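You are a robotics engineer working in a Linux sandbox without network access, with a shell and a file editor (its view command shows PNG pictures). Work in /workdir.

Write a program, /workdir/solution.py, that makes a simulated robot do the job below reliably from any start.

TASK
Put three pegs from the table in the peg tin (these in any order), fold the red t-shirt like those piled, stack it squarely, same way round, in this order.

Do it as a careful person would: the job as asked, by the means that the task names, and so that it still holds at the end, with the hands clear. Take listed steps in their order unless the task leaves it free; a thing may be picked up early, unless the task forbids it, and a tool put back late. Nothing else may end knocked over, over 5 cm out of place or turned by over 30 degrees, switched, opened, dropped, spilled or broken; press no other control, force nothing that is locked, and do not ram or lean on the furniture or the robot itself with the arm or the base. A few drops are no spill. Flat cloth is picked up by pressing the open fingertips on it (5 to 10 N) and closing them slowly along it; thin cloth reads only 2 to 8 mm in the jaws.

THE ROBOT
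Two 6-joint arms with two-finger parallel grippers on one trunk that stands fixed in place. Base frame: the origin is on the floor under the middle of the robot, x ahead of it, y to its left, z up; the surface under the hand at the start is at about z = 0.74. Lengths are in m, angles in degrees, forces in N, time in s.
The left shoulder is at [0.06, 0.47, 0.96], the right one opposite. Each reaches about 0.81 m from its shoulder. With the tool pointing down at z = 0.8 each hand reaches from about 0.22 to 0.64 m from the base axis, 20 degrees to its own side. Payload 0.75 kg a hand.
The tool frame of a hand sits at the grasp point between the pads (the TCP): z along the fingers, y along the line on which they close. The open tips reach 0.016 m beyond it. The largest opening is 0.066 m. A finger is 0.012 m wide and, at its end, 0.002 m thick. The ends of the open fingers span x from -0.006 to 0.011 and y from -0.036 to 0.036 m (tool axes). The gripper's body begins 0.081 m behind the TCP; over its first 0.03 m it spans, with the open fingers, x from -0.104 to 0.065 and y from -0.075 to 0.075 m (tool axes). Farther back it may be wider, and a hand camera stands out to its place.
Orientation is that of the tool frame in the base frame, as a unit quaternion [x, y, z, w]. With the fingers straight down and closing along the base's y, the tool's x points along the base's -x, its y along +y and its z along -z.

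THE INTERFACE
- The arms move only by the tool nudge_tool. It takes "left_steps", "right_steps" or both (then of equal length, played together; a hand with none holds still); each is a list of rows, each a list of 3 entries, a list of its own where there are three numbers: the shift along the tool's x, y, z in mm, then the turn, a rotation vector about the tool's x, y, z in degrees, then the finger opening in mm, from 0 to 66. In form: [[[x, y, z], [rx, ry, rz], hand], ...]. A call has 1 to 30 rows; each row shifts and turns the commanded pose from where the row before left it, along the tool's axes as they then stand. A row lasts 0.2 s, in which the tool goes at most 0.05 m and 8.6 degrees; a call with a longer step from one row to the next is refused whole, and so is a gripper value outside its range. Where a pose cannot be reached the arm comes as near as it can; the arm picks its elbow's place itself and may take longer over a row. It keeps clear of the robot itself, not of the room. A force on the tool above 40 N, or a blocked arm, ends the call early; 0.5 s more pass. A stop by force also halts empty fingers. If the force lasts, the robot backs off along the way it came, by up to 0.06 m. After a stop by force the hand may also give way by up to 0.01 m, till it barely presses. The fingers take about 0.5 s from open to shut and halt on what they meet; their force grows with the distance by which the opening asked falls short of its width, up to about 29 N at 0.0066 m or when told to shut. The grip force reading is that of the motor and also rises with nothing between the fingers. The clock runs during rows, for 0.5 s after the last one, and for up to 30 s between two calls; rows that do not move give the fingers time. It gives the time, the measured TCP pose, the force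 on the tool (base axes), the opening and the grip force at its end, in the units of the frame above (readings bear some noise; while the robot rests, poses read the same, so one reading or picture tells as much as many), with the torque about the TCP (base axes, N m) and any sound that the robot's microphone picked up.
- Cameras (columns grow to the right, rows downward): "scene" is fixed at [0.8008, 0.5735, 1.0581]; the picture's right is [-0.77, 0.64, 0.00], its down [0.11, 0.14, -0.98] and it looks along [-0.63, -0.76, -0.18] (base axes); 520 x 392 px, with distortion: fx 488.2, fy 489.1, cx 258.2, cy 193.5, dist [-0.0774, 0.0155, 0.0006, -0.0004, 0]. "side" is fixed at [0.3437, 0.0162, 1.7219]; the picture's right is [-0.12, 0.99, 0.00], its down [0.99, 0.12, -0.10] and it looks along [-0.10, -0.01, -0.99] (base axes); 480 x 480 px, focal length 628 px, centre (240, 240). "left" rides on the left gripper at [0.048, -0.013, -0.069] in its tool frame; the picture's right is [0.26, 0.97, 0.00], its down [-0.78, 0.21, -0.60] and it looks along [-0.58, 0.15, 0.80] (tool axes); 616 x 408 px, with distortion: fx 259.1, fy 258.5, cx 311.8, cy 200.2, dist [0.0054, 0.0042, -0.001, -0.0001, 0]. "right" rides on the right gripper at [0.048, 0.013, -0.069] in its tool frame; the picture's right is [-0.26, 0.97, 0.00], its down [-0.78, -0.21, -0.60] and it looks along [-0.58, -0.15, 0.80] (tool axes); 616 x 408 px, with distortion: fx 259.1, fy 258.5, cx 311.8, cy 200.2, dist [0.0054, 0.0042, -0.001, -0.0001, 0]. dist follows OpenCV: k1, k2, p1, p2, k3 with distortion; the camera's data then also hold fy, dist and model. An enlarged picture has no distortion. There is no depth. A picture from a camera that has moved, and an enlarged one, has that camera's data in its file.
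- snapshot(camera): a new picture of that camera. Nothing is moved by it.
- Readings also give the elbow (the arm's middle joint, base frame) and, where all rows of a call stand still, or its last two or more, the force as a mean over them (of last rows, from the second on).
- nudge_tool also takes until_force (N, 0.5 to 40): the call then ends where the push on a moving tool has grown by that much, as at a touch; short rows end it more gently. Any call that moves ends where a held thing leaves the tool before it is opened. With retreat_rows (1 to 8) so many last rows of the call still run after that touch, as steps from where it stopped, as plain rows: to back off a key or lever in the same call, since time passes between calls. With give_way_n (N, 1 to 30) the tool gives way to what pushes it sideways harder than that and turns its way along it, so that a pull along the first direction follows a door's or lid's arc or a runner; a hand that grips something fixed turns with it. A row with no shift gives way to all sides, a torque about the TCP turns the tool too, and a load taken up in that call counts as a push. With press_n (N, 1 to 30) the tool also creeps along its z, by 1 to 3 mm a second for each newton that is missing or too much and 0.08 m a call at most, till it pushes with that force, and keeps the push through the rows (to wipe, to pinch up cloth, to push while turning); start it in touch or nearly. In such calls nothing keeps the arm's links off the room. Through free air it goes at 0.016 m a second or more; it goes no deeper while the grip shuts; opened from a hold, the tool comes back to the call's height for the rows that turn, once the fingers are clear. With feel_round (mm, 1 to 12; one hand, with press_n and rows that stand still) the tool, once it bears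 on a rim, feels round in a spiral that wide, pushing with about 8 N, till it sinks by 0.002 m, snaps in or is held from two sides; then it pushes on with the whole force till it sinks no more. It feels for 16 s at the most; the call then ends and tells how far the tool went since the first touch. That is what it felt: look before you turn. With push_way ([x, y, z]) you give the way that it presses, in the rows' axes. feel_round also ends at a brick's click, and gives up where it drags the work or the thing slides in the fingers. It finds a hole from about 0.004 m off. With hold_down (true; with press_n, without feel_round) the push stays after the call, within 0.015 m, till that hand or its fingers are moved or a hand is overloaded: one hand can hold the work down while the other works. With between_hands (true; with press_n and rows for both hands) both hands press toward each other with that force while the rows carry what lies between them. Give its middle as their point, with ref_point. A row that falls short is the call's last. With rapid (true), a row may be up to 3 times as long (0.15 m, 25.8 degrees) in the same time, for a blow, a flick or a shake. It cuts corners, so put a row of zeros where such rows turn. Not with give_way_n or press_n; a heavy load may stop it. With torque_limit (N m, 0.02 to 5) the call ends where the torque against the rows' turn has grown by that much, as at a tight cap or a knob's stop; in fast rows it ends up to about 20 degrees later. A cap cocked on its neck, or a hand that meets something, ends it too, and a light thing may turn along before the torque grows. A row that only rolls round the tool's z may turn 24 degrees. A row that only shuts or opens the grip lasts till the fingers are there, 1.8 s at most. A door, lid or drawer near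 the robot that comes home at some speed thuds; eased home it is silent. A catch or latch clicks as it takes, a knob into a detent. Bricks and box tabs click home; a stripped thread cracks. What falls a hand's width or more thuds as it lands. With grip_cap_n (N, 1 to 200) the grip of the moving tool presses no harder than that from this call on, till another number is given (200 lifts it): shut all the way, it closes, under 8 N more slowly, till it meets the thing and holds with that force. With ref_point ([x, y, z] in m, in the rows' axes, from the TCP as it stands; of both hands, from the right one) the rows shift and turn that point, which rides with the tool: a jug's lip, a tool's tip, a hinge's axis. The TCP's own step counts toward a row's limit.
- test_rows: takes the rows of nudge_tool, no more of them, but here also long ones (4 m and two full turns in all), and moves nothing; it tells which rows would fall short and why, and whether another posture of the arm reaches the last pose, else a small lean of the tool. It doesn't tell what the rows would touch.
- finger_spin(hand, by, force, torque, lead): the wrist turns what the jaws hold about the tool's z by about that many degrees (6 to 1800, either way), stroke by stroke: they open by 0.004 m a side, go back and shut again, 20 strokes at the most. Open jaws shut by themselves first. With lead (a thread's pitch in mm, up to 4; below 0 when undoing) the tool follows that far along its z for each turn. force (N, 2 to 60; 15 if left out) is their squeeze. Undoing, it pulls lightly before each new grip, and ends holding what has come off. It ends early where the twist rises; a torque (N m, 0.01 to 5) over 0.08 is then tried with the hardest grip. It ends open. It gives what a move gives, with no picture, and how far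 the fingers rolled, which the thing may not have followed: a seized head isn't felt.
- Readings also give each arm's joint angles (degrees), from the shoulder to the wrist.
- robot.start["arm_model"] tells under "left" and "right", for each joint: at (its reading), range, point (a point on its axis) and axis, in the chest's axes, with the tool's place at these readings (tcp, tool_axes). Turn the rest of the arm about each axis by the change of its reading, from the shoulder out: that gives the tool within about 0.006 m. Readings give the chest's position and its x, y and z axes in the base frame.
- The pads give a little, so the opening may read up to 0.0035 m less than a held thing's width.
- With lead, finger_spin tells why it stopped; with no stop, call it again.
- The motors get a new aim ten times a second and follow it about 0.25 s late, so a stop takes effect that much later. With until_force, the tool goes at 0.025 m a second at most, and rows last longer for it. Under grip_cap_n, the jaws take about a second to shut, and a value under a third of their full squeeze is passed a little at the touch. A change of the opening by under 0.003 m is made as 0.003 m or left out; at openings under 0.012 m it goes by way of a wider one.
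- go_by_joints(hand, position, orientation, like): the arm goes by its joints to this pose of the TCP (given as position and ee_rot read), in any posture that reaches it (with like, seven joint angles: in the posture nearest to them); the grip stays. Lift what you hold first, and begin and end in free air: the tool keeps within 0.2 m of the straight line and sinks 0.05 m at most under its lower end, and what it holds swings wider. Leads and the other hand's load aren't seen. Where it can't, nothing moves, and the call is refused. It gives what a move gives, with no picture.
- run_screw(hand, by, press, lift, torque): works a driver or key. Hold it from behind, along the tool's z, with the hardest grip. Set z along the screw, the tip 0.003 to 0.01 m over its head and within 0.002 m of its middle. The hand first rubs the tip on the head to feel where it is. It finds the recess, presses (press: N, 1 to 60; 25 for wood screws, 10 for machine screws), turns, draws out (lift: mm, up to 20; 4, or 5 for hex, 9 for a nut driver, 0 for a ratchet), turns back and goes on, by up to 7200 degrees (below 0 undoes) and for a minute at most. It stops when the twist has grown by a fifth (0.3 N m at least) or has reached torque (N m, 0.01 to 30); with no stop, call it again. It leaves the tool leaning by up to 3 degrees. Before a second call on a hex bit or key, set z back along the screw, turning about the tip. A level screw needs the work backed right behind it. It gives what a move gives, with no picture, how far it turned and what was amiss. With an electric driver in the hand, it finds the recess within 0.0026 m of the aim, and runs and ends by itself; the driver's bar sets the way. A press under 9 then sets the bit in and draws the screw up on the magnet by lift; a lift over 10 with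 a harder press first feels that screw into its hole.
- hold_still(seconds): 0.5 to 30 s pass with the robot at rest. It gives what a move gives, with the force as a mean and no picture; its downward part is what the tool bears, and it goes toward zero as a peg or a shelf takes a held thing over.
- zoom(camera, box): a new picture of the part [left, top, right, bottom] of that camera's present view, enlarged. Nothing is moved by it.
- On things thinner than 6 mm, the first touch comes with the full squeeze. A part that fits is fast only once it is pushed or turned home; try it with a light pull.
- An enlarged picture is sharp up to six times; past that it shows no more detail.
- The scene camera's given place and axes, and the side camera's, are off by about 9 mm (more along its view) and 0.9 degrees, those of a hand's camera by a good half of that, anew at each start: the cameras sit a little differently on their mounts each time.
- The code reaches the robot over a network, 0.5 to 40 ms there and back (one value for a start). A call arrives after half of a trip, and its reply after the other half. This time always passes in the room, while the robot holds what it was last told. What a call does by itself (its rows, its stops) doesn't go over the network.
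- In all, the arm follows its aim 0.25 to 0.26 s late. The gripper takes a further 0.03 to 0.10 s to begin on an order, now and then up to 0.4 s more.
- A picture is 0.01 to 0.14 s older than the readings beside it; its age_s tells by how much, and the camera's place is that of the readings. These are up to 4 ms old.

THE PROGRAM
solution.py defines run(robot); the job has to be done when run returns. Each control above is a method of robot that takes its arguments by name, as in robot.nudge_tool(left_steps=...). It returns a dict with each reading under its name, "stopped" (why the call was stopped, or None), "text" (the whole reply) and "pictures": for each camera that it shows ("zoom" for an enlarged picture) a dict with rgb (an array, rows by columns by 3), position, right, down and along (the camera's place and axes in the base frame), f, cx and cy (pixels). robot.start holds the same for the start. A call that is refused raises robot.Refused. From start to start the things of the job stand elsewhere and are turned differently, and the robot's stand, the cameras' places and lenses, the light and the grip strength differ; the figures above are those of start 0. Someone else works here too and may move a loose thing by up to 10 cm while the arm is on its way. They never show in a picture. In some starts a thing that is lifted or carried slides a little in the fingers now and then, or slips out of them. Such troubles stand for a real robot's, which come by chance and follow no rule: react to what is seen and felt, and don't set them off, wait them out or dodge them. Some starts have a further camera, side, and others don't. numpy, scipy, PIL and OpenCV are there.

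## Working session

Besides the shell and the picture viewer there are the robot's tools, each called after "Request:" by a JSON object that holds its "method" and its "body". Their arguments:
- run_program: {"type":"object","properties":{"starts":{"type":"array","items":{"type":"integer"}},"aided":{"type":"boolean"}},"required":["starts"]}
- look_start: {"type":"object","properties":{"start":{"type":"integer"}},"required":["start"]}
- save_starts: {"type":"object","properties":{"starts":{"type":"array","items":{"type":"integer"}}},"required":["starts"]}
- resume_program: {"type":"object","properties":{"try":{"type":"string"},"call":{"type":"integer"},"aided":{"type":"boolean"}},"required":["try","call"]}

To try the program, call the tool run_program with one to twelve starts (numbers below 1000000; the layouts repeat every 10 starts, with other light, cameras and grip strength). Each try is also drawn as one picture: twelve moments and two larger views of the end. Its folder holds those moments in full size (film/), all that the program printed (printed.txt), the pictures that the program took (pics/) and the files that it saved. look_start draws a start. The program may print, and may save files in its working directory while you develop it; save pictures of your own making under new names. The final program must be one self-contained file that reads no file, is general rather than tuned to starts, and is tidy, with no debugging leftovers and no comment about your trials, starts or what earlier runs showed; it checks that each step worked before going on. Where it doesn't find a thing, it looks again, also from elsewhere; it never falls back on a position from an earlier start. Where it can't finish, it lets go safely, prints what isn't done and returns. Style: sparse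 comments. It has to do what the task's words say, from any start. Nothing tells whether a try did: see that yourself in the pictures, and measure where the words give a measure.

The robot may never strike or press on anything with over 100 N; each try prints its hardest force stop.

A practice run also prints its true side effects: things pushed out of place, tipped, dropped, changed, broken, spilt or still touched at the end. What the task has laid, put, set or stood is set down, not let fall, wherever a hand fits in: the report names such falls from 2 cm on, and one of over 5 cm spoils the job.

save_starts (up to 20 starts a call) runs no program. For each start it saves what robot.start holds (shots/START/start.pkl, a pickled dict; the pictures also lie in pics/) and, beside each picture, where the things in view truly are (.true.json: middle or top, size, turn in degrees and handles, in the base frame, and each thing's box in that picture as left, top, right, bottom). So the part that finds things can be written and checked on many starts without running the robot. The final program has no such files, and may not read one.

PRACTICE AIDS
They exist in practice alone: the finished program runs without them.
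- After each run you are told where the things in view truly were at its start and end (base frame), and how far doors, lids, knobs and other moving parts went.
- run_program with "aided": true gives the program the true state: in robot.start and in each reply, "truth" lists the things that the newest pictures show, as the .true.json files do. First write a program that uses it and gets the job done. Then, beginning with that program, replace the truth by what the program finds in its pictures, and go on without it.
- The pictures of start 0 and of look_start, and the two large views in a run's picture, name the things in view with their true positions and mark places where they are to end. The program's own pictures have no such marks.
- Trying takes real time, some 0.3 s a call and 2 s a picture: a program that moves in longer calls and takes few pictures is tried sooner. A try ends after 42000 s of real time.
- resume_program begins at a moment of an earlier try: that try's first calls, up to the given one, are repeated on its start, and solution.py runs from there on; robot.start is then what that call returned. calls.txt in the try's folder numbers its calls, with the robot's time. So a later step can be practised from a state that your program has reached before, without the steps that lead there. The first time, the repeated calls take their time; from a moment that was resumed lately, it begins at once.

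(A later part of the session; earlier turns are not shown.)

```bash
cd /workdir && wc -l src/*.py dev/*.py && cat src/a_core.py
```

```text
   309 src/a_core.py
   359 src/b_vision.py
   392 src/c_pegs.py
   510 src/d_shirt.py
    40 src/e_run.py
    63 dev/base0.py
    83 dev/base1.py
    13 dev/exp10.py
    68 dev/exp11.py
    25 dev/exp12.py
    16 dev/exp13.py
    17 dev/exp14.py
    15 dev/exp17.py
    10 dev/exp8.py
    55 dev/exp9.py
   112 dev/fake.py
     1 dev/ids.py
    37 dev/load.py
     9 dev/rate.py
    14 dev/sheet.py
    18 dev/show.py
    84 dev/spy.py
    16 dev/stages.py
   111 dev/vis0.py
  2377 total
"""Puts the pegs in the tin, then folds the red t-shirt and stacks it on the pile.

A pose is [x, y, z, yaw, lean_x, lean_y] of the point between the fingertips. With yaw 0 the
fingers close along y; the lean (degrees) is the way they point off the vertical.
A place is [x, y, angle] of a thing on the table.
"""
from itertools import combinations

import cv2
import numpy as np
from scipy import ndimage
from scipy.optimize import minimize
from scipy.spatial.distance import cdist
from scipy.spatial.transform import Rotation

HANDS = ("left", "right")
SIDE = {"left": 1, "right": -1}
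TABLE = 0.74
TIP = np.array([0.002, 0.0, 0.016])
DOWN = np.diag([-1.0, 1.0, -1.0])
UP = np.array([0.0, 0.0, 1.0, 0.0, 0.0, 0.0])
OPEN = 66.0
BASE_EDGE = 0.245


class GiveUp(Exception):
    pass


def norm(v):
    return np.linalg.norm(v, axis=-1)


def unit(v):
    return v / norm(v)


def way(degrees):
    return np.stack([np.cos(np.radians(degrees)), np.sin(np.radians(degrees))], -1)


def bearing(v):
    return np.degrees(np.arctan2(v[..., 1], v[..., 0]))


def wrap(angle, about=0.0, period=360.0):
    return (angle - about + period / 2) % period - period / 2 + about


def spin(vector):
    return cv2.Rodrigues(np.asarray(vector, float))[0]


def to_table(place, points):
    c, s = way(place[2])
    return np.asarray(points, float) @ [[c, s], [-s, c]] + place[:2]


def to_thing(place, points):
    c, s = way(place[2])
    return (np.asarray(points, float) - place[:2]) @ [[c, -s], [s, c]]


def pose(xy, z, yaw, lean=0.0, toward=None):
    return np.r_[xy[0], xy[1], z, yaw, lean * way(yaw if toward is None else toward)]


def raised(p, z):
    return np.r_[p[:2], z, p[3:]]


def frame(p):
    """The TCP and the tool's axes for a pose."""
    axes = spin(np.radians([p[5], -p[4], 0])) @ spin([0, 0, np.radians(p[3])]) @ DOWN
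    return p[:3] - axes @ TIP, axes


def base_lean(p):
    """How far ahead a hand may lean at that pose before its body meets the robot's base."""
    room = p[0] - BASE_EDGE - 0.015 * abs(way(p[3])[1]) + 0.35 * max(p[2] - 0.75, 0) + max(p[2] - 0.87, 0)
    return np.degrees(np.arcsin(np.clip(room / 0.1, -0.6, 1)))


def hand_body(p):
    """Points in the body of a hand at that pose: its fingers' rail, and its cameras."""
    rail = np.mgrid[-0.03:0.03:3j, -0.075:0.075:7j, -0.14:-0.08:3j].reshape(3, -1)
    cameras = np.mgrid[-0.104:0.065:8j, -0.025:0.025:3j, -0.14:-0.08:3j].reshape(3, -1)
    tcp, axes = frame(p)
    return tcp + np.c_[rail, cameras].T @ axes.T


def hand_gap(first, second):
    return cdist(hand_body(first), hand_body(second)).min()


def off_table(p):
    return hand_body(raised(p, max(p[2], TABLE)))[:, 2].min() > TABLE + 0.004


# ---------------------------------------------------------------- arms

class Arm:
    """An arm's geometry, with the offsets of its six joints and of its camera's mount."""

    def __init__(self, name, start):
        model = start["arm_model"][name]
        points = np.array(model["point"])
        self.shoulder = points[1] + start["chest position"]
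        self.upper = norm(points[3] - points[1])
        self.fore = norm(points[5] - points[3])
        self.hand = norm(model["tcp"] - points[5])
        self.offsets = np.zeros(12)

    def heading(self, xy):
        return bearing(np.asarray(xy)[..., :2] - self.shoulder[:2])

    def radius(self, xy):
        return norm(np.asarray(xy)[..., :2] - self.shoulder[:2])

    def joints(self, tcp, axes):
        """A point on each joint's axis, and the axes."""
        wrist = tcp - self.hand * axes[:, 2]
        reach = wrist - self.shoulder
        across = unit(np.cross([0, 0, 1], reach))
        cosine = (self.upper ** 2 + reach @ reach - self.fore ** 2) / (2 * self.upper * norm(reach))
        elbow = self.shoulder + self.upper * spin(-across * np.arccos(min(cosine, 1))) @ unit(reach)
        fore = unit(wrist - elbow)
        bend = np.cross(fore, axes[:, 2])
        bend = unit(bend * np.sign(bend @ across) + 0.02 * across)
        return (np.array([self.shoulder, self.shoulder, elbow, wrist, wrist, wrist]),
                np.array([[0, 0, 1], across, across, fore, bend, axes[:, 2]]))

    def bend(self, tcp, axes, sign=1):
        """The turn and shift that take the hand from as read to as it is (or back, with -1)."""
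        turn, shift = np.eye(3), np.zeros(3)
        for point, axis, angle in zip(*self.joints(tcp, axes), sign * self.offsets):
            step = spin(axis * angle)
            turn, shift = turn @ step, turn @ (point - step @ point) + shift
        return turn, shift

    def command(self, p):
        tcp, axes = frame(p)
        turn, shift = self.bend(tcp, axes, -1)
        return turn @ tcp + shift, turn @ axes

    def true_pose(self, tcp, axes):
        turn, shift = self.bend(tcp, axes)
        tcp, axes = turn @ tcp + shift, turn @ axes
        lean = np.degrees(np.arccos(min(-axes[2, 2], 1))) * way(bearing(axes[:, 2]))
        upright = spin(np.radians([-lean[1], lean[0], 0])) @ axes
        yaw = wrap(bearing(-upright[:, 0]), self.heading(tcp - self.hand * axes[:, 2]))
        return np.r_[tcp + axes @ TIP, yaw, lean]

    def reaches(self, p, margin=0.008):
        tcp, axes = self.command(p)
        (_, _, elbow, wrist, _, _), (_, _, _, fore, bend, along) = self.joints(tcp, axes)
        return (norm(wrist - self.shoulder) < self.upper + self.fore - 0.002 - margin
                and elbow[2] - self.shoulder[2] > self.upper * np.cos(np.radians(79))
                and fore @ along > np.cos(np.radians(122))
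                and bend @ axes[:, 1] > np.cos(np.radians(166))
                and abs(p[3] - self.heading(wrist)) < 170)

    def leaning(self, xy, z, yaw, least=0, most=46, toward=None):
        """The most upright pose there that is in reach, or None."""
        poses = (pose(xy, z, yaw, lean, toward) for lean in range(int(least), most, 2))
        return next((p for p in poses if self.reaches(p - 0.012 * UP, 0.014)), None)

    def eased(self, p):
        """The pose, leant and drawn in as far as is needed to reach it and to keep off the robot's base."""
        p, out = np.r_[p[:4], min(p[4], base_lean(p)), p[5]], way(self.heading(p))
        leant = (p + np.r_[-short * out, 0, 0, lean * out]
                 for short in (0, 0.006, 0.012, 0.02, 0.03) for lean in range(0, 90, 2))
        return next((q for q in leant if self.reaches(q) and off_table(q)), p)

    def stance(self, wish, slack=0):
        """The pose in reach that is most like the one wished for, with the fingertips nearly level."""
        turn, ahead, aside = np.mgrid[-slack:slack + 1:10, -48:49:3, -30:31:3].reshape(3, -1)
        yaw = wish[3] + turn
        lean = ahead[:, None] * way(yaw) + aside[:, None] * way(yaw + 90)
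        poses = np.c_[np.tile(wish[:3], (len(yaw), 1)), yaw, lean]
        wrists = wish[:2] - 0.2 * np.radians(lean)
        for k in np.argsort(0.4 * abs(turn) + norm(lean - wish[4:]) + 1.5 * abs(aside), kind="stable"):
            if (self.radius(wrists[k]) < self.upper + self.fore + 0.01 and lean[k, 0] <= base_lean(poses[k])
                    and self.reaches(poses[k] - 0.01 * UP, 0.012)):
                return poses[k]
        return self.eased(wish)


def leg(poses=None, grip=None, speed=0.22, rows=1):
    """A part of a move: the poses and openings to end with, by hand."""
    return poses or {}, grip or {}, speed, rows


class Body:
    """Moves the hands between true poses and takes their pictures."""

    def __init__(self, robot):
        self.robot = robot
        self.now = robot.start
        self.arm = {h: Arm(h, robot.start) for h in HANDS}
        self.sent = {h: self.reading(h) for h in HANDS}
        self.grip = {h: OPEN for h in HANDS}

    def reading(self, hand):
        return (np.array(self.now[hand + "_position"]),
                Rotation.from_quat(self.now[hand + "_ee_rot"]).as_matrix())

    def at(self, hand):
        return self.arm[hand].true_pose(*self.reading(hand))

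    def aim(self, hand):
        return self.arm[hand].true_pose(*self.sent[hand])

    def width(self, hand):
        return self.now[hand + "_gripper_width"]

    def lag(self, hand):
        """What must be added to a pose to make up for the joints' friction, going on as last moved."""
        return np.r_[np.clip((self.aim(hand) - self.at(hand))[:3], -0.025, 0.025), 0, 0, 0]

    def plan(self, legs, stride=1):
        """For each hand that moves, its rows, each with the command that it ends at."""
        hands = [h for h in HANDS if any(h in poses or h in grip for poses, grip, _, _ in legs)]
        aim = {h: self.aim(h) for h in hands}
        sent, opening = dict(self.sent), dict(self.grip)
        plan = {h: [] for h in hands}
        for poses, grip, speed, count in legs:
            goal = {h: self.arm[h].eased(poses[h]) if h in poses else aim[h] for h in hands}
            for h in hands:
                change = goal[h] - aim[h]
                count = max(count, norm(change[:3]) / (0.2 * speed * stride))
                count = max(count, norm(change[3:]) / (7.8 * stride))
            count = int(np.ceil(count))
            for h in hands:
                widths = np.linspace(opening[h], grip.get(h, opening[h]), count + 1)
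                for p, width in zip(np.linspace(aim[h], goal[h], count + 1)[1:], widths[1:]):
                    (was, axes), (tcp, new) = sent[h], self.arm[h].command(p)
                    shift = 1000 * (tcp - was) @ axes
                    turn = np.degrees(Rotation.from_matrix(axes.T @ new).as_rotvec())
                    if stride == 1:
                        shift *= min(1, 49.5 / (norm(shift) + 1e-9))
                        turn *= min(1, 8.5 / (norm(turn) + 1e-9))
                    sent[h] = was + axes @ shift / 1000, axes @ spin(np.radians(turn))
                    plan[h].append(([shift.tolist(), turn.tolist(), float(width)], sent[h]))
                aim[h], opening[h] = goal[h], widths[-1]
        return plan

    def can(self, *legs):
        rows = {h + "_steps": [row for row, _ in rows][:30] for h, rows in self.plan(legs, 4).items()}
        try:
            return "fall short" not in self.robot.test_rows(**rows)["text"]
        except self.robot.Refused:
            return False

    def move(self, *legs, **options):
        """Plays the legs; False if the move was stopped or fell short."""
        plan = self.plan(legs)
        for first in range(0, len(next(iter(plan.values()))), 30):
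            part = {h: rows[first:first + 30] for h, rows in plan.items()}
            try:
                self.now = self.robot.nudge_tool(
                    **{h + "_steps": [row for row, _ in rows] for h, rows in part.items()}, **options)
            except self.robot.Refused:
                return False
            arrived = not self.now["stopped"] and "out of reach" not in self.now["text"]
            for h, rows in part.items():
                (_, _, self.grip[h]), self.sent[h] = rows[-1]
                (tcp, axes), (aim, wanted) = self.reading(h), self.sent[h]
                arrived &= norm(tcp - aim) < 0.06 and np.trace(axes.T @ wanted) > 2.97
            if not arrived:
                for h in part:
                    self.sent[h] = self.reading(h)
                    if self.width(h) > 0.025:
                        self.grip[h] = min(1000 * self.width(h), OPEN)
                return False
        return True

    def detour(self, starts, goals):
        """Poses to go by where the hands would else pass too near each other, or None."""
        pairs = np.linspace([starts[h] for h in HANDS], [goals[h] for h in HANDS], 9)[1:-1]
        left, right = min(pairs, key=lambda pair: hand_gap(*pair))
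        if hand_gap(left, right) > 0.04:
            return None
        for gap in np.arange(0.015, 0.1, 0.015):
            apart = np.r_[gap * unit((left - right)[:2]), 0, 0, 0, 0]
            if hand_gap(left + apart, right - apart) > 0.06:
                break
        return {"left": left + apart, "right": right - apart}

    def travel(self, poses, grip=None, height=TABLE + 0.1):
        """Goes to the poses, keeping the fingertips above that height on the way."""
        starts = {h: raised(self.aim(h), max(height * (h in poses), self.aim(h)[2])) for h in HANDS}
        goals = {h: raised(p, max(height, p[2])) for h, p in poses.items()}
        legs = []
        if any(self.aim(h)[2] < height - 0.01 for h in poses):
            legs.append(leg({h: starts[h] for h in poses}))
        via = self.detour(starts, {**starts, **goals})
        if via:
            legs.append(leg(via))
        legs.append(leg({**starts, **goals} if via else goals, grip))
        if any(p[2] < height for p in poses.values()):
            legs.append(leg(poses))
        return self.move(*legs)

    def look(self, hands=HANDS):
        return [View(self.robot.snapshot(camera=h)["pictures"][h], self.arm[h], self.reading(h))
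                for h in hands]
```

```bash
cd /workdir && cat src/b_vision.py
```

```text
# ---------------------------------------------------------------- pictures

CELL = 0.002
CORNER = np.array([0.92, 0.5])
ROWS, COLUMNS = 390, 650


def spot(cells):
    return CORNER - CELL * np.asarray(cells, float)


def cell(xy):
    return (CORNER - np.asarray(xy, float)) / CELL


SPOTS = spot(np.moveaxis(np.mgrid[:ROWS, :COLUMNS], 0, -1))


def disc(radius):
    return cv2.getStructuringElement(cv2.MORPH_ELLIPSE, (2 * radius + 1,) * 2)


def grow(mask, radius):
    step = cv2.dilate if radius > 0 else cv2.erode
    return step(mask.astype(np.uint8), disc(abs(radius))) > 0


def blur(image, sigma):
    return cv2.GaussianBlur(image.astype(np.float32), (0, 0), sigma)


def sample(image, xy):
    return ndimage.map_coordinates(image, np.moveaxis(cell(xy), -1, 0), order=1, mode="nearest")


def largest(mask):
    labels, count = ndimage.label(mask)
    return labels == 1 + np.bincount(labels[mask], minlength=count + 2)[1:].argmax()


class View:
    """A hand camera's picture, sorted into colours as they stand against the table's."""

    def __init__(self, picture, arm, reading):
        self.arm, self.reading = arm, reading
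        self.lens = np.array([[picture["f"], 0, picture["cx"]],
                              [0, picture.get("fy", picture["f"]), picture["cy"]], [0, 0, 1]])
        self.given = (np.array(picture["position"]), Rotation.from_matrix(
            np.array([picture["right"], picture["down"], picture["along"]]).T).as_matrix())
        self.offsets = np.zeros(6)
        self.settle()
        rgb = cv2.undistort(picture["rgb"], self.lens, np.array(picture.get("dist", [0.0] * 5)))
        self.grey = np.log(rgb.mean(2) + 6).astype(np.float32)
        red, green, blue = np.moveaxis(np.log(blur(rgb, 0.9) + 6), 2, 0)
        colour = np.dstack([red - green, green - blue, (red + green + blue) / 3])
        seen = self.flat(colour)[cell([0.8, 0])[0].astype(int):cell([0.22, 0])[0].astype(int)]
        seen = seen[::3, ::3].reshape(-1, 3)
        seen = seen[(seen[:, 2] > 4) & (seen[:, 2] < 5.45) & (norm(seen[:, :2] - [0.07, 0.14]) < 0.15)]
        wood = np.median(seen, 0) if len(seen) > 50 else np.array([0.07, 0.14, 5.0])
        warm, yellow, light = np.moveaxis(colour - wood, 2, 0)
        dull = (abs(warm) < 0.25) & (abs(yellow + 0.08) < 0.25)
        self.clear = ~grow(grow((light < -2) | dull & (light < -0.85), -3), 7)
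        self.red = (warm - yellow > 0.3) & (yellow < 0.12)
        self.blue = (warm + yellow < -0.5) & (warm < -0.12)
        self.yellow = (yellow - warm > 0.19) & (yellow > 0.15)
        self.stacked = self.red | self.yellow
        self.tin = dull & (warm + yellow < -0.085) & (warm < -0.02)
        self.wood = (abs(warm) < 0.07) & (abs(yellow) < 0.11) & (abs(light) < 0.7) & ~self.tin

    def settle(self):
        """Puts the camera where the offsets say it is."""
        turn, shift = self.arm.bend(*self.reading)
        tool, mount = turn @ self.reading[1], self.arm.offsets[6:]
        self.place = turn @ self.given[0] + shift + tool @ mount[3:] + self.offsets[3:]
        self.axes = spin(self.offsets[:3] + tool @ mount[:3]) @ turn @ self.given[1]

    def flat(self, image, z=TABLE):
        """The image as it falls on the level plane at that height."""
        plane = np.array([[0, -CELL, CORNER[0]], [-CELL, 0, CORNER[1]], [0, 0, z]])
        plane[:, 2] -= self.place
        out = cv2.warpPerspective(image.astype(np.float32), self.lens @ self.axes.T @ plane,
                                  (COLUMNS, ROWS), flags=cv2.INTER_LINEAR | cv2.WARP_INVERSE_MAP)
        out[SPOTS @ self.axes[:2, 2] < self.place @ self.axes[:, 2] - z * self.axes[2, 2] + 0.01] = 0
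        return out

    def shows(self, mask, z=TABLE):
        steep = norm(SPOTS - self.place[:2]) < 2.2 * (self.place[2] - z)
        return (self.flat(mask, z) > 0.98) & steep

    def rays(self, xy):
        return (np.c_[xy, np.full(len(xy), TABLE)] - self.place) @ self.axes

    def hits(self, rays):
        """Where the rays meet the table, and how that moves with the arm's and the view's offsets."""
        rays = rays @ self.axes.T
        rays *= (TABLE - self.place[2]) / rays[:, 2:]
        slide = np.eye(3)[:2] - rays[:, :2, None] / rays[:, 2, None, None] * [0, 0, 1]
        change = np.concatenate([np.cross(rays[:, None], slide), slide], 2)
        points, axes = self.arm.joints(*self.reading)
        joints = np.c_[axes, np.cross(axes, self.place - points)].T
        return (self.place + rays)[:, :2], change @ np.c_[joints, np.kron(np.eye(2), self.reading[1]), np.eye(6)]

    def grain(self, sigma):
        mask = self.shows(grow(grow(self.wood, 1), -4) & self.clear).astype(np.float32)
        grey = self.flat(self.grey) * mask
        fine, coarse = (blur(grey, s) / (blur(mask, s) + 1e-4) for s in (sigma, 4 * sigma))
        return (fine - coarse) * mask, mask


def match_grain(first, second, search, size=64):
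    """Patches of the table in two views: their spots in each, and how sharply they agree."""
    def product(image, patch):
        return cv2.matchTemplate(image, patch, cv2.TM_CCORR)

    shared = cv2.blur(first[1] * second[1], (size, size))
    second = [np.pad(image, search) for image in second]
    shifts = np.moveaxis(np.mgrid[-search:search + 1, -search:search + 1], 0, -1).reshape(-1, 2)
    found = []
    for row in range(0, ROWS - size, size * 2 // 3):
        for col in range(0, COLUMNS - size, size * 2 // 3):
            if shared[row + size // 2, col + size // 2] < 0.4:
                continue
            a, a_mask = (image[row:row + size, col:col + size] for image in first)
            b, b_mask = (image[row:row + size + 2 * search, col:col + size + 2 * search] for image in second)
            score = product(b, a) / np.sqrt(np.maximum(product(b * b, a_mask) * product(b_mask, a * a), 1e-9))
            score = np.where(product(b_mask, a_mask) > 0.3 * size * size, score, 0).ravel()
            best, peak = shifts[score.argmax()], min(score.max(), 1)
            if peak < 0.55 or abs(best[0]) == search:
                continue
            weight = np.exp((score - score.max()) / (0.05 * (1.05 - peak)))
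            weight /= weight.sum()
            mean = weight @ shifts
            spread = (shifts - mean).T * weight @ (shifts - mean) + 0.15 * np.eye(2)
            spread[1, 1] += 4 * search ** 2 * (abs(best[1]) == search)
            y, x = best + search
            middle = np.argwhere(a_mask * b_mask[y:y + size, x:x + size]).mean(0) + [row, col]
            found.append((spot(middle), spot(middle + mean), np.linalg.cholesky(np.linalg.inv(spread)).T / CELL))
    return [np.array(column) for column in zip(*found)]


def calibrate(arms, views):
    """Finds the arms' offsets under which the table looks alike in all views; True if it does."""
    spread = np.r_[np.tile(np.r_[np.radians([0.7, 0.4, 0.4, 2, 2, 2.5, 0.4, 0.4, 0.4]), [0.0035] * 3], 2),
                   np.tile(np.r_[np.radians([0.12] * 3), [0.0006] * 3], len(views))]
    index = [np.r_[12 * arms.index(v.arm) + np.arange(12), 24 + 6 * k + np.arange(6)] for k, v in enumerate(views)]
    offsets = np.concatenate([thing.offsets for thing in arms + views])
    for sigma, search in ((2.2, 26), (1.6, 16), (1.1, 9), (0.8, 5)):
        grains = [view.grain(sigma) for view in views]
        pairs = [(i, j, match_grain(grains[i], grains[j], search)) for i in range(len(views)) for j in range(i)]
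        pairs = [(i, j, views[i].rays(m[0]), views[j].rays(m[1]), m[2]) for i, j, m in pairs if m]
        for tolerance in (12, 8, 6, 4, 3, 2, 2, 2):
            normal, slope, misses = np.diag(spread ** -2), offsets / spread ** 2, []
            for i, j, rays_i, rays_j, sharpness in pairs:
                (a, by_a), (b, by_b) = views[i].hits(rays_i), views[j].hits(rays_j)
                miss = np.einsum("nab,nb->na", sharpness, a - b)
                change = np.zeros((len(miss), 2, len(offsets)))
                change[..., index[i]] += sharpness @ by_a
                change[..., index[j]] -= sharpness @ by_b
                change = change.reshape(-1, len(offsets))
                weighted = change.T * np.repeat(0.25 / (1 + (norm(miss) / tolerance) ** 2), 2)
                normal += weighted @ change
                slope += weighted @ miss.ravel()
                misses.extend(norm(miss))
            offsets = offsets - np.linalg.solve(normal, slope)
            parts = np.split(offsets, np.r_[12, 24 + 6 * np.arange(len(views))])
            for thing, part in zip(arms + views, parts):
                thing.offsets = part
            for view in views:
                view.settle()
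    return len(misses) > 60 and np.percentile(misses, 75) < 1.0


def share(views, colour, z):
    """For each cell at that height: which share of the views that see it show the colour; and how many do."""
    seen = [view.shows(view.clear, z) for view in views]
    count = np.sum(seen, 0)
    shown = np.sum([view.flat(getattr(view, colour), z) * s for view, s in zip(views, seen)], 0)
    return (shown / np.maximum(count, 1)).astype(np.float32), count


def lattice(length, width, step):
    u, v = (np.linspace(-side / 2, side / 2, int(round(side / step)) + 1) for side in (length, width))
    return np.stack(np.meshgrid(u, v), -1).reshape(-1, 2)


def box_depth(points, length, width, rounding=0.0):
    """How far inside a box with round corners the points lie; below 0 outside."""
    over = abs(points) - [length / 2 - rounding, width / 2 - rounding]
    return rounding - norm(np.maximum(over, 0)) - np.minimum(over.max(-1), 0)


def refine(evidence, points, weights, place, reach=0.006):
    """The place near this one where the weighted points gather most evidence, and how much."""
    scale = np.array([reach, reach, np.degrees(reach / norm(points).max())])
    best = minimize(lambda d: -weights @ sample(evidence, to_table(place + d * scale, points)), np.zeros(3),
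                    method="Nelder-Mead",
                    options={"initial_simplex": np.r_[np.zeros((1, 3)), np.eye(3)], "xatol": 0.05, "fatol": 1})
    return place + best.x * scale, -best.fun


def search(evidence, points, weights, angles, allowed, shrink=2):
    """The same, among all the allowed cells and the angles."""
    small = blur(evidence, shrink / 2)[::shrink, ::shrink]
    half = int(norm(points).max() / CELL / shrink) + 2
    best = -np.inf, None
    for angle in angles:
        kernel = np.zeros((2 * half + 1,) * 2, np.float32)
        at = np.rint(half - to_table([0, 0, angle], points) / CELL / shrink).astype(int)
        np.add.at(kernel, tuple(at.T), weights)
        score = cv2.filter2D(small, -1, kernel, borderType=cv2.BORDER_CONSTANT)
        score[~allowed[::shrink, ::shrink]] = -1e9
        if score.max() > best[0]:
            best = score.max(), np.r_[spot(shrink * np.array(np.unravel_index(score.argmax(), score.shape))), angle]
    return refine(blur(evidence, 0.8), points, weights, best[1], CELL * shrink)


def contrast(inside, outside):
    return inside / inside.sum() - outside / outside.sum()


# ---------------------------------------------------------------- things

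PEG = np.array([0.08, 0.018, 0.016])
TIN = np.array([0.138, 0.108, 0.04])
TIN_FLOOR = TABLE + 0.004


def filled(xy):
    return cv2.fillPoly(np.zeros((ROWS, COLUMNS), np.uint8), [np.int32(np.rint(cell(xy)[:, ::-1]))], 1) > 0


def distance_to(mask):
    return cv2.distanceTransform(np.uint8(~mask), cv2.DIST_L2, 5) * CELL


def find_table(views):
    wood = largest(grow(share(views, "wood", TABLE)[0] > 0.55, -5))
    table = np.ones_like(wood)
    for axis in (0, 1):
        lines = np.ma.array(SPOTS[..., axis], mask=~wood)
        low, high = np.ma.median(lines.min(axis)), np.ma.median(lines.max(axis))
        table &= (SPOTS[..., axis] > low - 0.014) & (SPOTS[..., axis] < high + 0.014)
    return table


def find_pegs(views, tin, area, near=None):
    """The places of the pegs that lie in the area, outside the tin."""
    blue, _ = share(views, "blue", TABLE + 0.7 * PEG[2])
    evidence = np.maximum(2 * blue - 1, 0) * area * (box_depth(to_thing(tin, SPOTS), *TIN[:2]) < 0)
    wood = np.maximum(share(views, "wood", TABLE)[0], blue)
    allowed = area if near is None else area & (norm(SPOTS - near[:2]) < 0.025)
    points = lattice(0.11, 0.046, 0.002)
    depth = box_depth(points, *PEG[:2])
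    weights = contrast(depth > 0, depth < -0.003)
    pegs = []
    while allowed.any() and len(pegs) < (6 if near is None else 1):
        place, score = search(evidence, points, weights, range(0, 180, 12), allowed)
        if score < 0.42:
            break
        if near is not None or sample(wood, to_table(place, points[depth < -0.008])).mean() > 0.55:
            pegs.append(place)
        evidence[box_depth(to_thing(place, SPOTS), *PEG[:2]) > -0.004] = 0
    return pegs


def find_tin(views, area):
    """The tin's place by its colour, then by the bright line of its rim; None if it isn't seen."""
    z = TABLE + TIN[2]
    tin, count = share(views, "tin", z)
    wood, _ = share(views, "wood", z)
    points = lattice(0.19, 0.16, 0.004)
    depth = box_depth(points, *TIN[:2], 0.012)
    place, score = search(tin - wood, points, contrast(depth > 0, depth < 0), range(0, 180, 10), area, 3)
    if score < 0.6:
        return None
    seen = [view.shows(view.clear, z) for view in views]
    greys = [view.flat(view.grey, z) for view in views]
    ridge = sum(np.clip(blur(g, 0.7) - blur(g, 2.5), -0.12, 0.12) * grow(s, -3) for g, s in zip(greys, seen))
    points = lattice(0.15, 0.12, 0.001)
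    points = points[abs(box_depth(points, *TIN[:2], 0.012) - 0.001) < 0.0006]
    place, _ = search(ridge / np.maximum(count, 1), points, np.ones(len(points)) / len(points),
                      place[2] + np.arange(-12, 13, 2), norm(SPOTS - place[:2]) < 0.025, 1)
    return place


def tin_stays(before, now, tin):
    """Compares two views from one place: False if bare table shows where the tin was."""
    z = TABLE + TIN[2]
    was = grow(before.shows(before.tin & before.clear, z), -2) & (box_depth(to_thing(tin, SPOTS), *TIN[:2]) > -0.04)
    return (was & now.shows(now.wood & now.clear, z)).sum() < 0.06 * was.sum()


def bounds(mask):
    """The place (with the angle along its length), length and width of the least box round the mask."""
    middle, size, angle = cv2.minAreaRect(np.float32(SPOTS[mask]))
    return np.r_[middle, angle + 90 * (size[1] > size[0])], max(size) + CELL, min(size) + CELL


class Pile:
    """The pile of folded shirts: its place, its size, the height of its top and the colour of that."""

    def __init__(self, mask, z):
        self.place, self.length, self.width = bounds(mask)
        self.z, self.colour = z, "yellow"

    @property
    def mask(self):
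        return box_depth(to_thing(self.place, SPOTS), self.length, self.width) > 0

    def follow(self, views):
        """Finds the pile again near its last place; False if it isn't seen there."""
        part, _ = share(views, self.colour, self.z - 0.008 * (self.colour == "yellow"))
        points = lattice(self.length + 0.04, self.width + 0.04, 0.004)
        depth = box_depth(points, self.length, self.width)
        place, score = search(blur(part > 0.7, 1.5), points, contrast((depth > 0) & (depth < 0.02), depth < 0),
                              self.place[2] + np.arange(-32, 33, 4), norm(SPOTS - self.place[:2]) < 0.18)
        if score > 0.4:
            self.place = place
        return score > 0.4


def outline(views, colour, area, z, level=0.7):
    return largest(grow(grow((share(views, colour, z)[0] > level) & area, -2), 2))


def agreed_height(views, colour, area, heights):
    """The height at which the views agree best on the outline of the coloured thing."""
    def doubt(z):
        part, _ = share(views, colour, z)
        return (part * (1 - part))[area].sum()
    return min(heights, key=doubt)


def find_pile(views, area):
    """The top shirt of the pile, with the angle toward its collar; None if it isn't seen."""
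    rough = outline(views, "yellow", area, TABLE + 0.03)
    if rough.sum() * CELL ** 2 < 0.025:
        return None
    around = grow(rough, 20)
    z = agreed_height(views, "yellow", around, TABLE + np.arange(0.01, 0.08, 0.004))
    top = outline(views, "yellow", around, z)
    pile = Pile(top, z + 0.008)
    if top.sum() * CELL ** 2 < 0.85 * pile.length * pile.width or not pile.follow(views):
        return None
    along, across = np.moveaxis(to_thing(pile.place, SPOTS), -1, 0)
    seams = []
    for view in views:
        grey = view.flat(view.grey, pile.z)
        seen = grow(view.shows(view.clear & view.yellow, pile.z), -4) & (abs(across) < 0.3 * pile.width)
        lines = (blur(grey, 0.7) - blur(grey, 2)) ** 2
        ends = [lines[seen & (end * along > 0.25 * pile.length)] for end in (1, -1)]
        if min(map(len, ends)) > 300:
            seams.append(np.log(ends[0].mean() / ends[1].mean()))
    if not seams:
        return None
    pile.place[2] = wrap(pile.place[2] + 180 * (np.mean(seams) < 0))
    return pile
```

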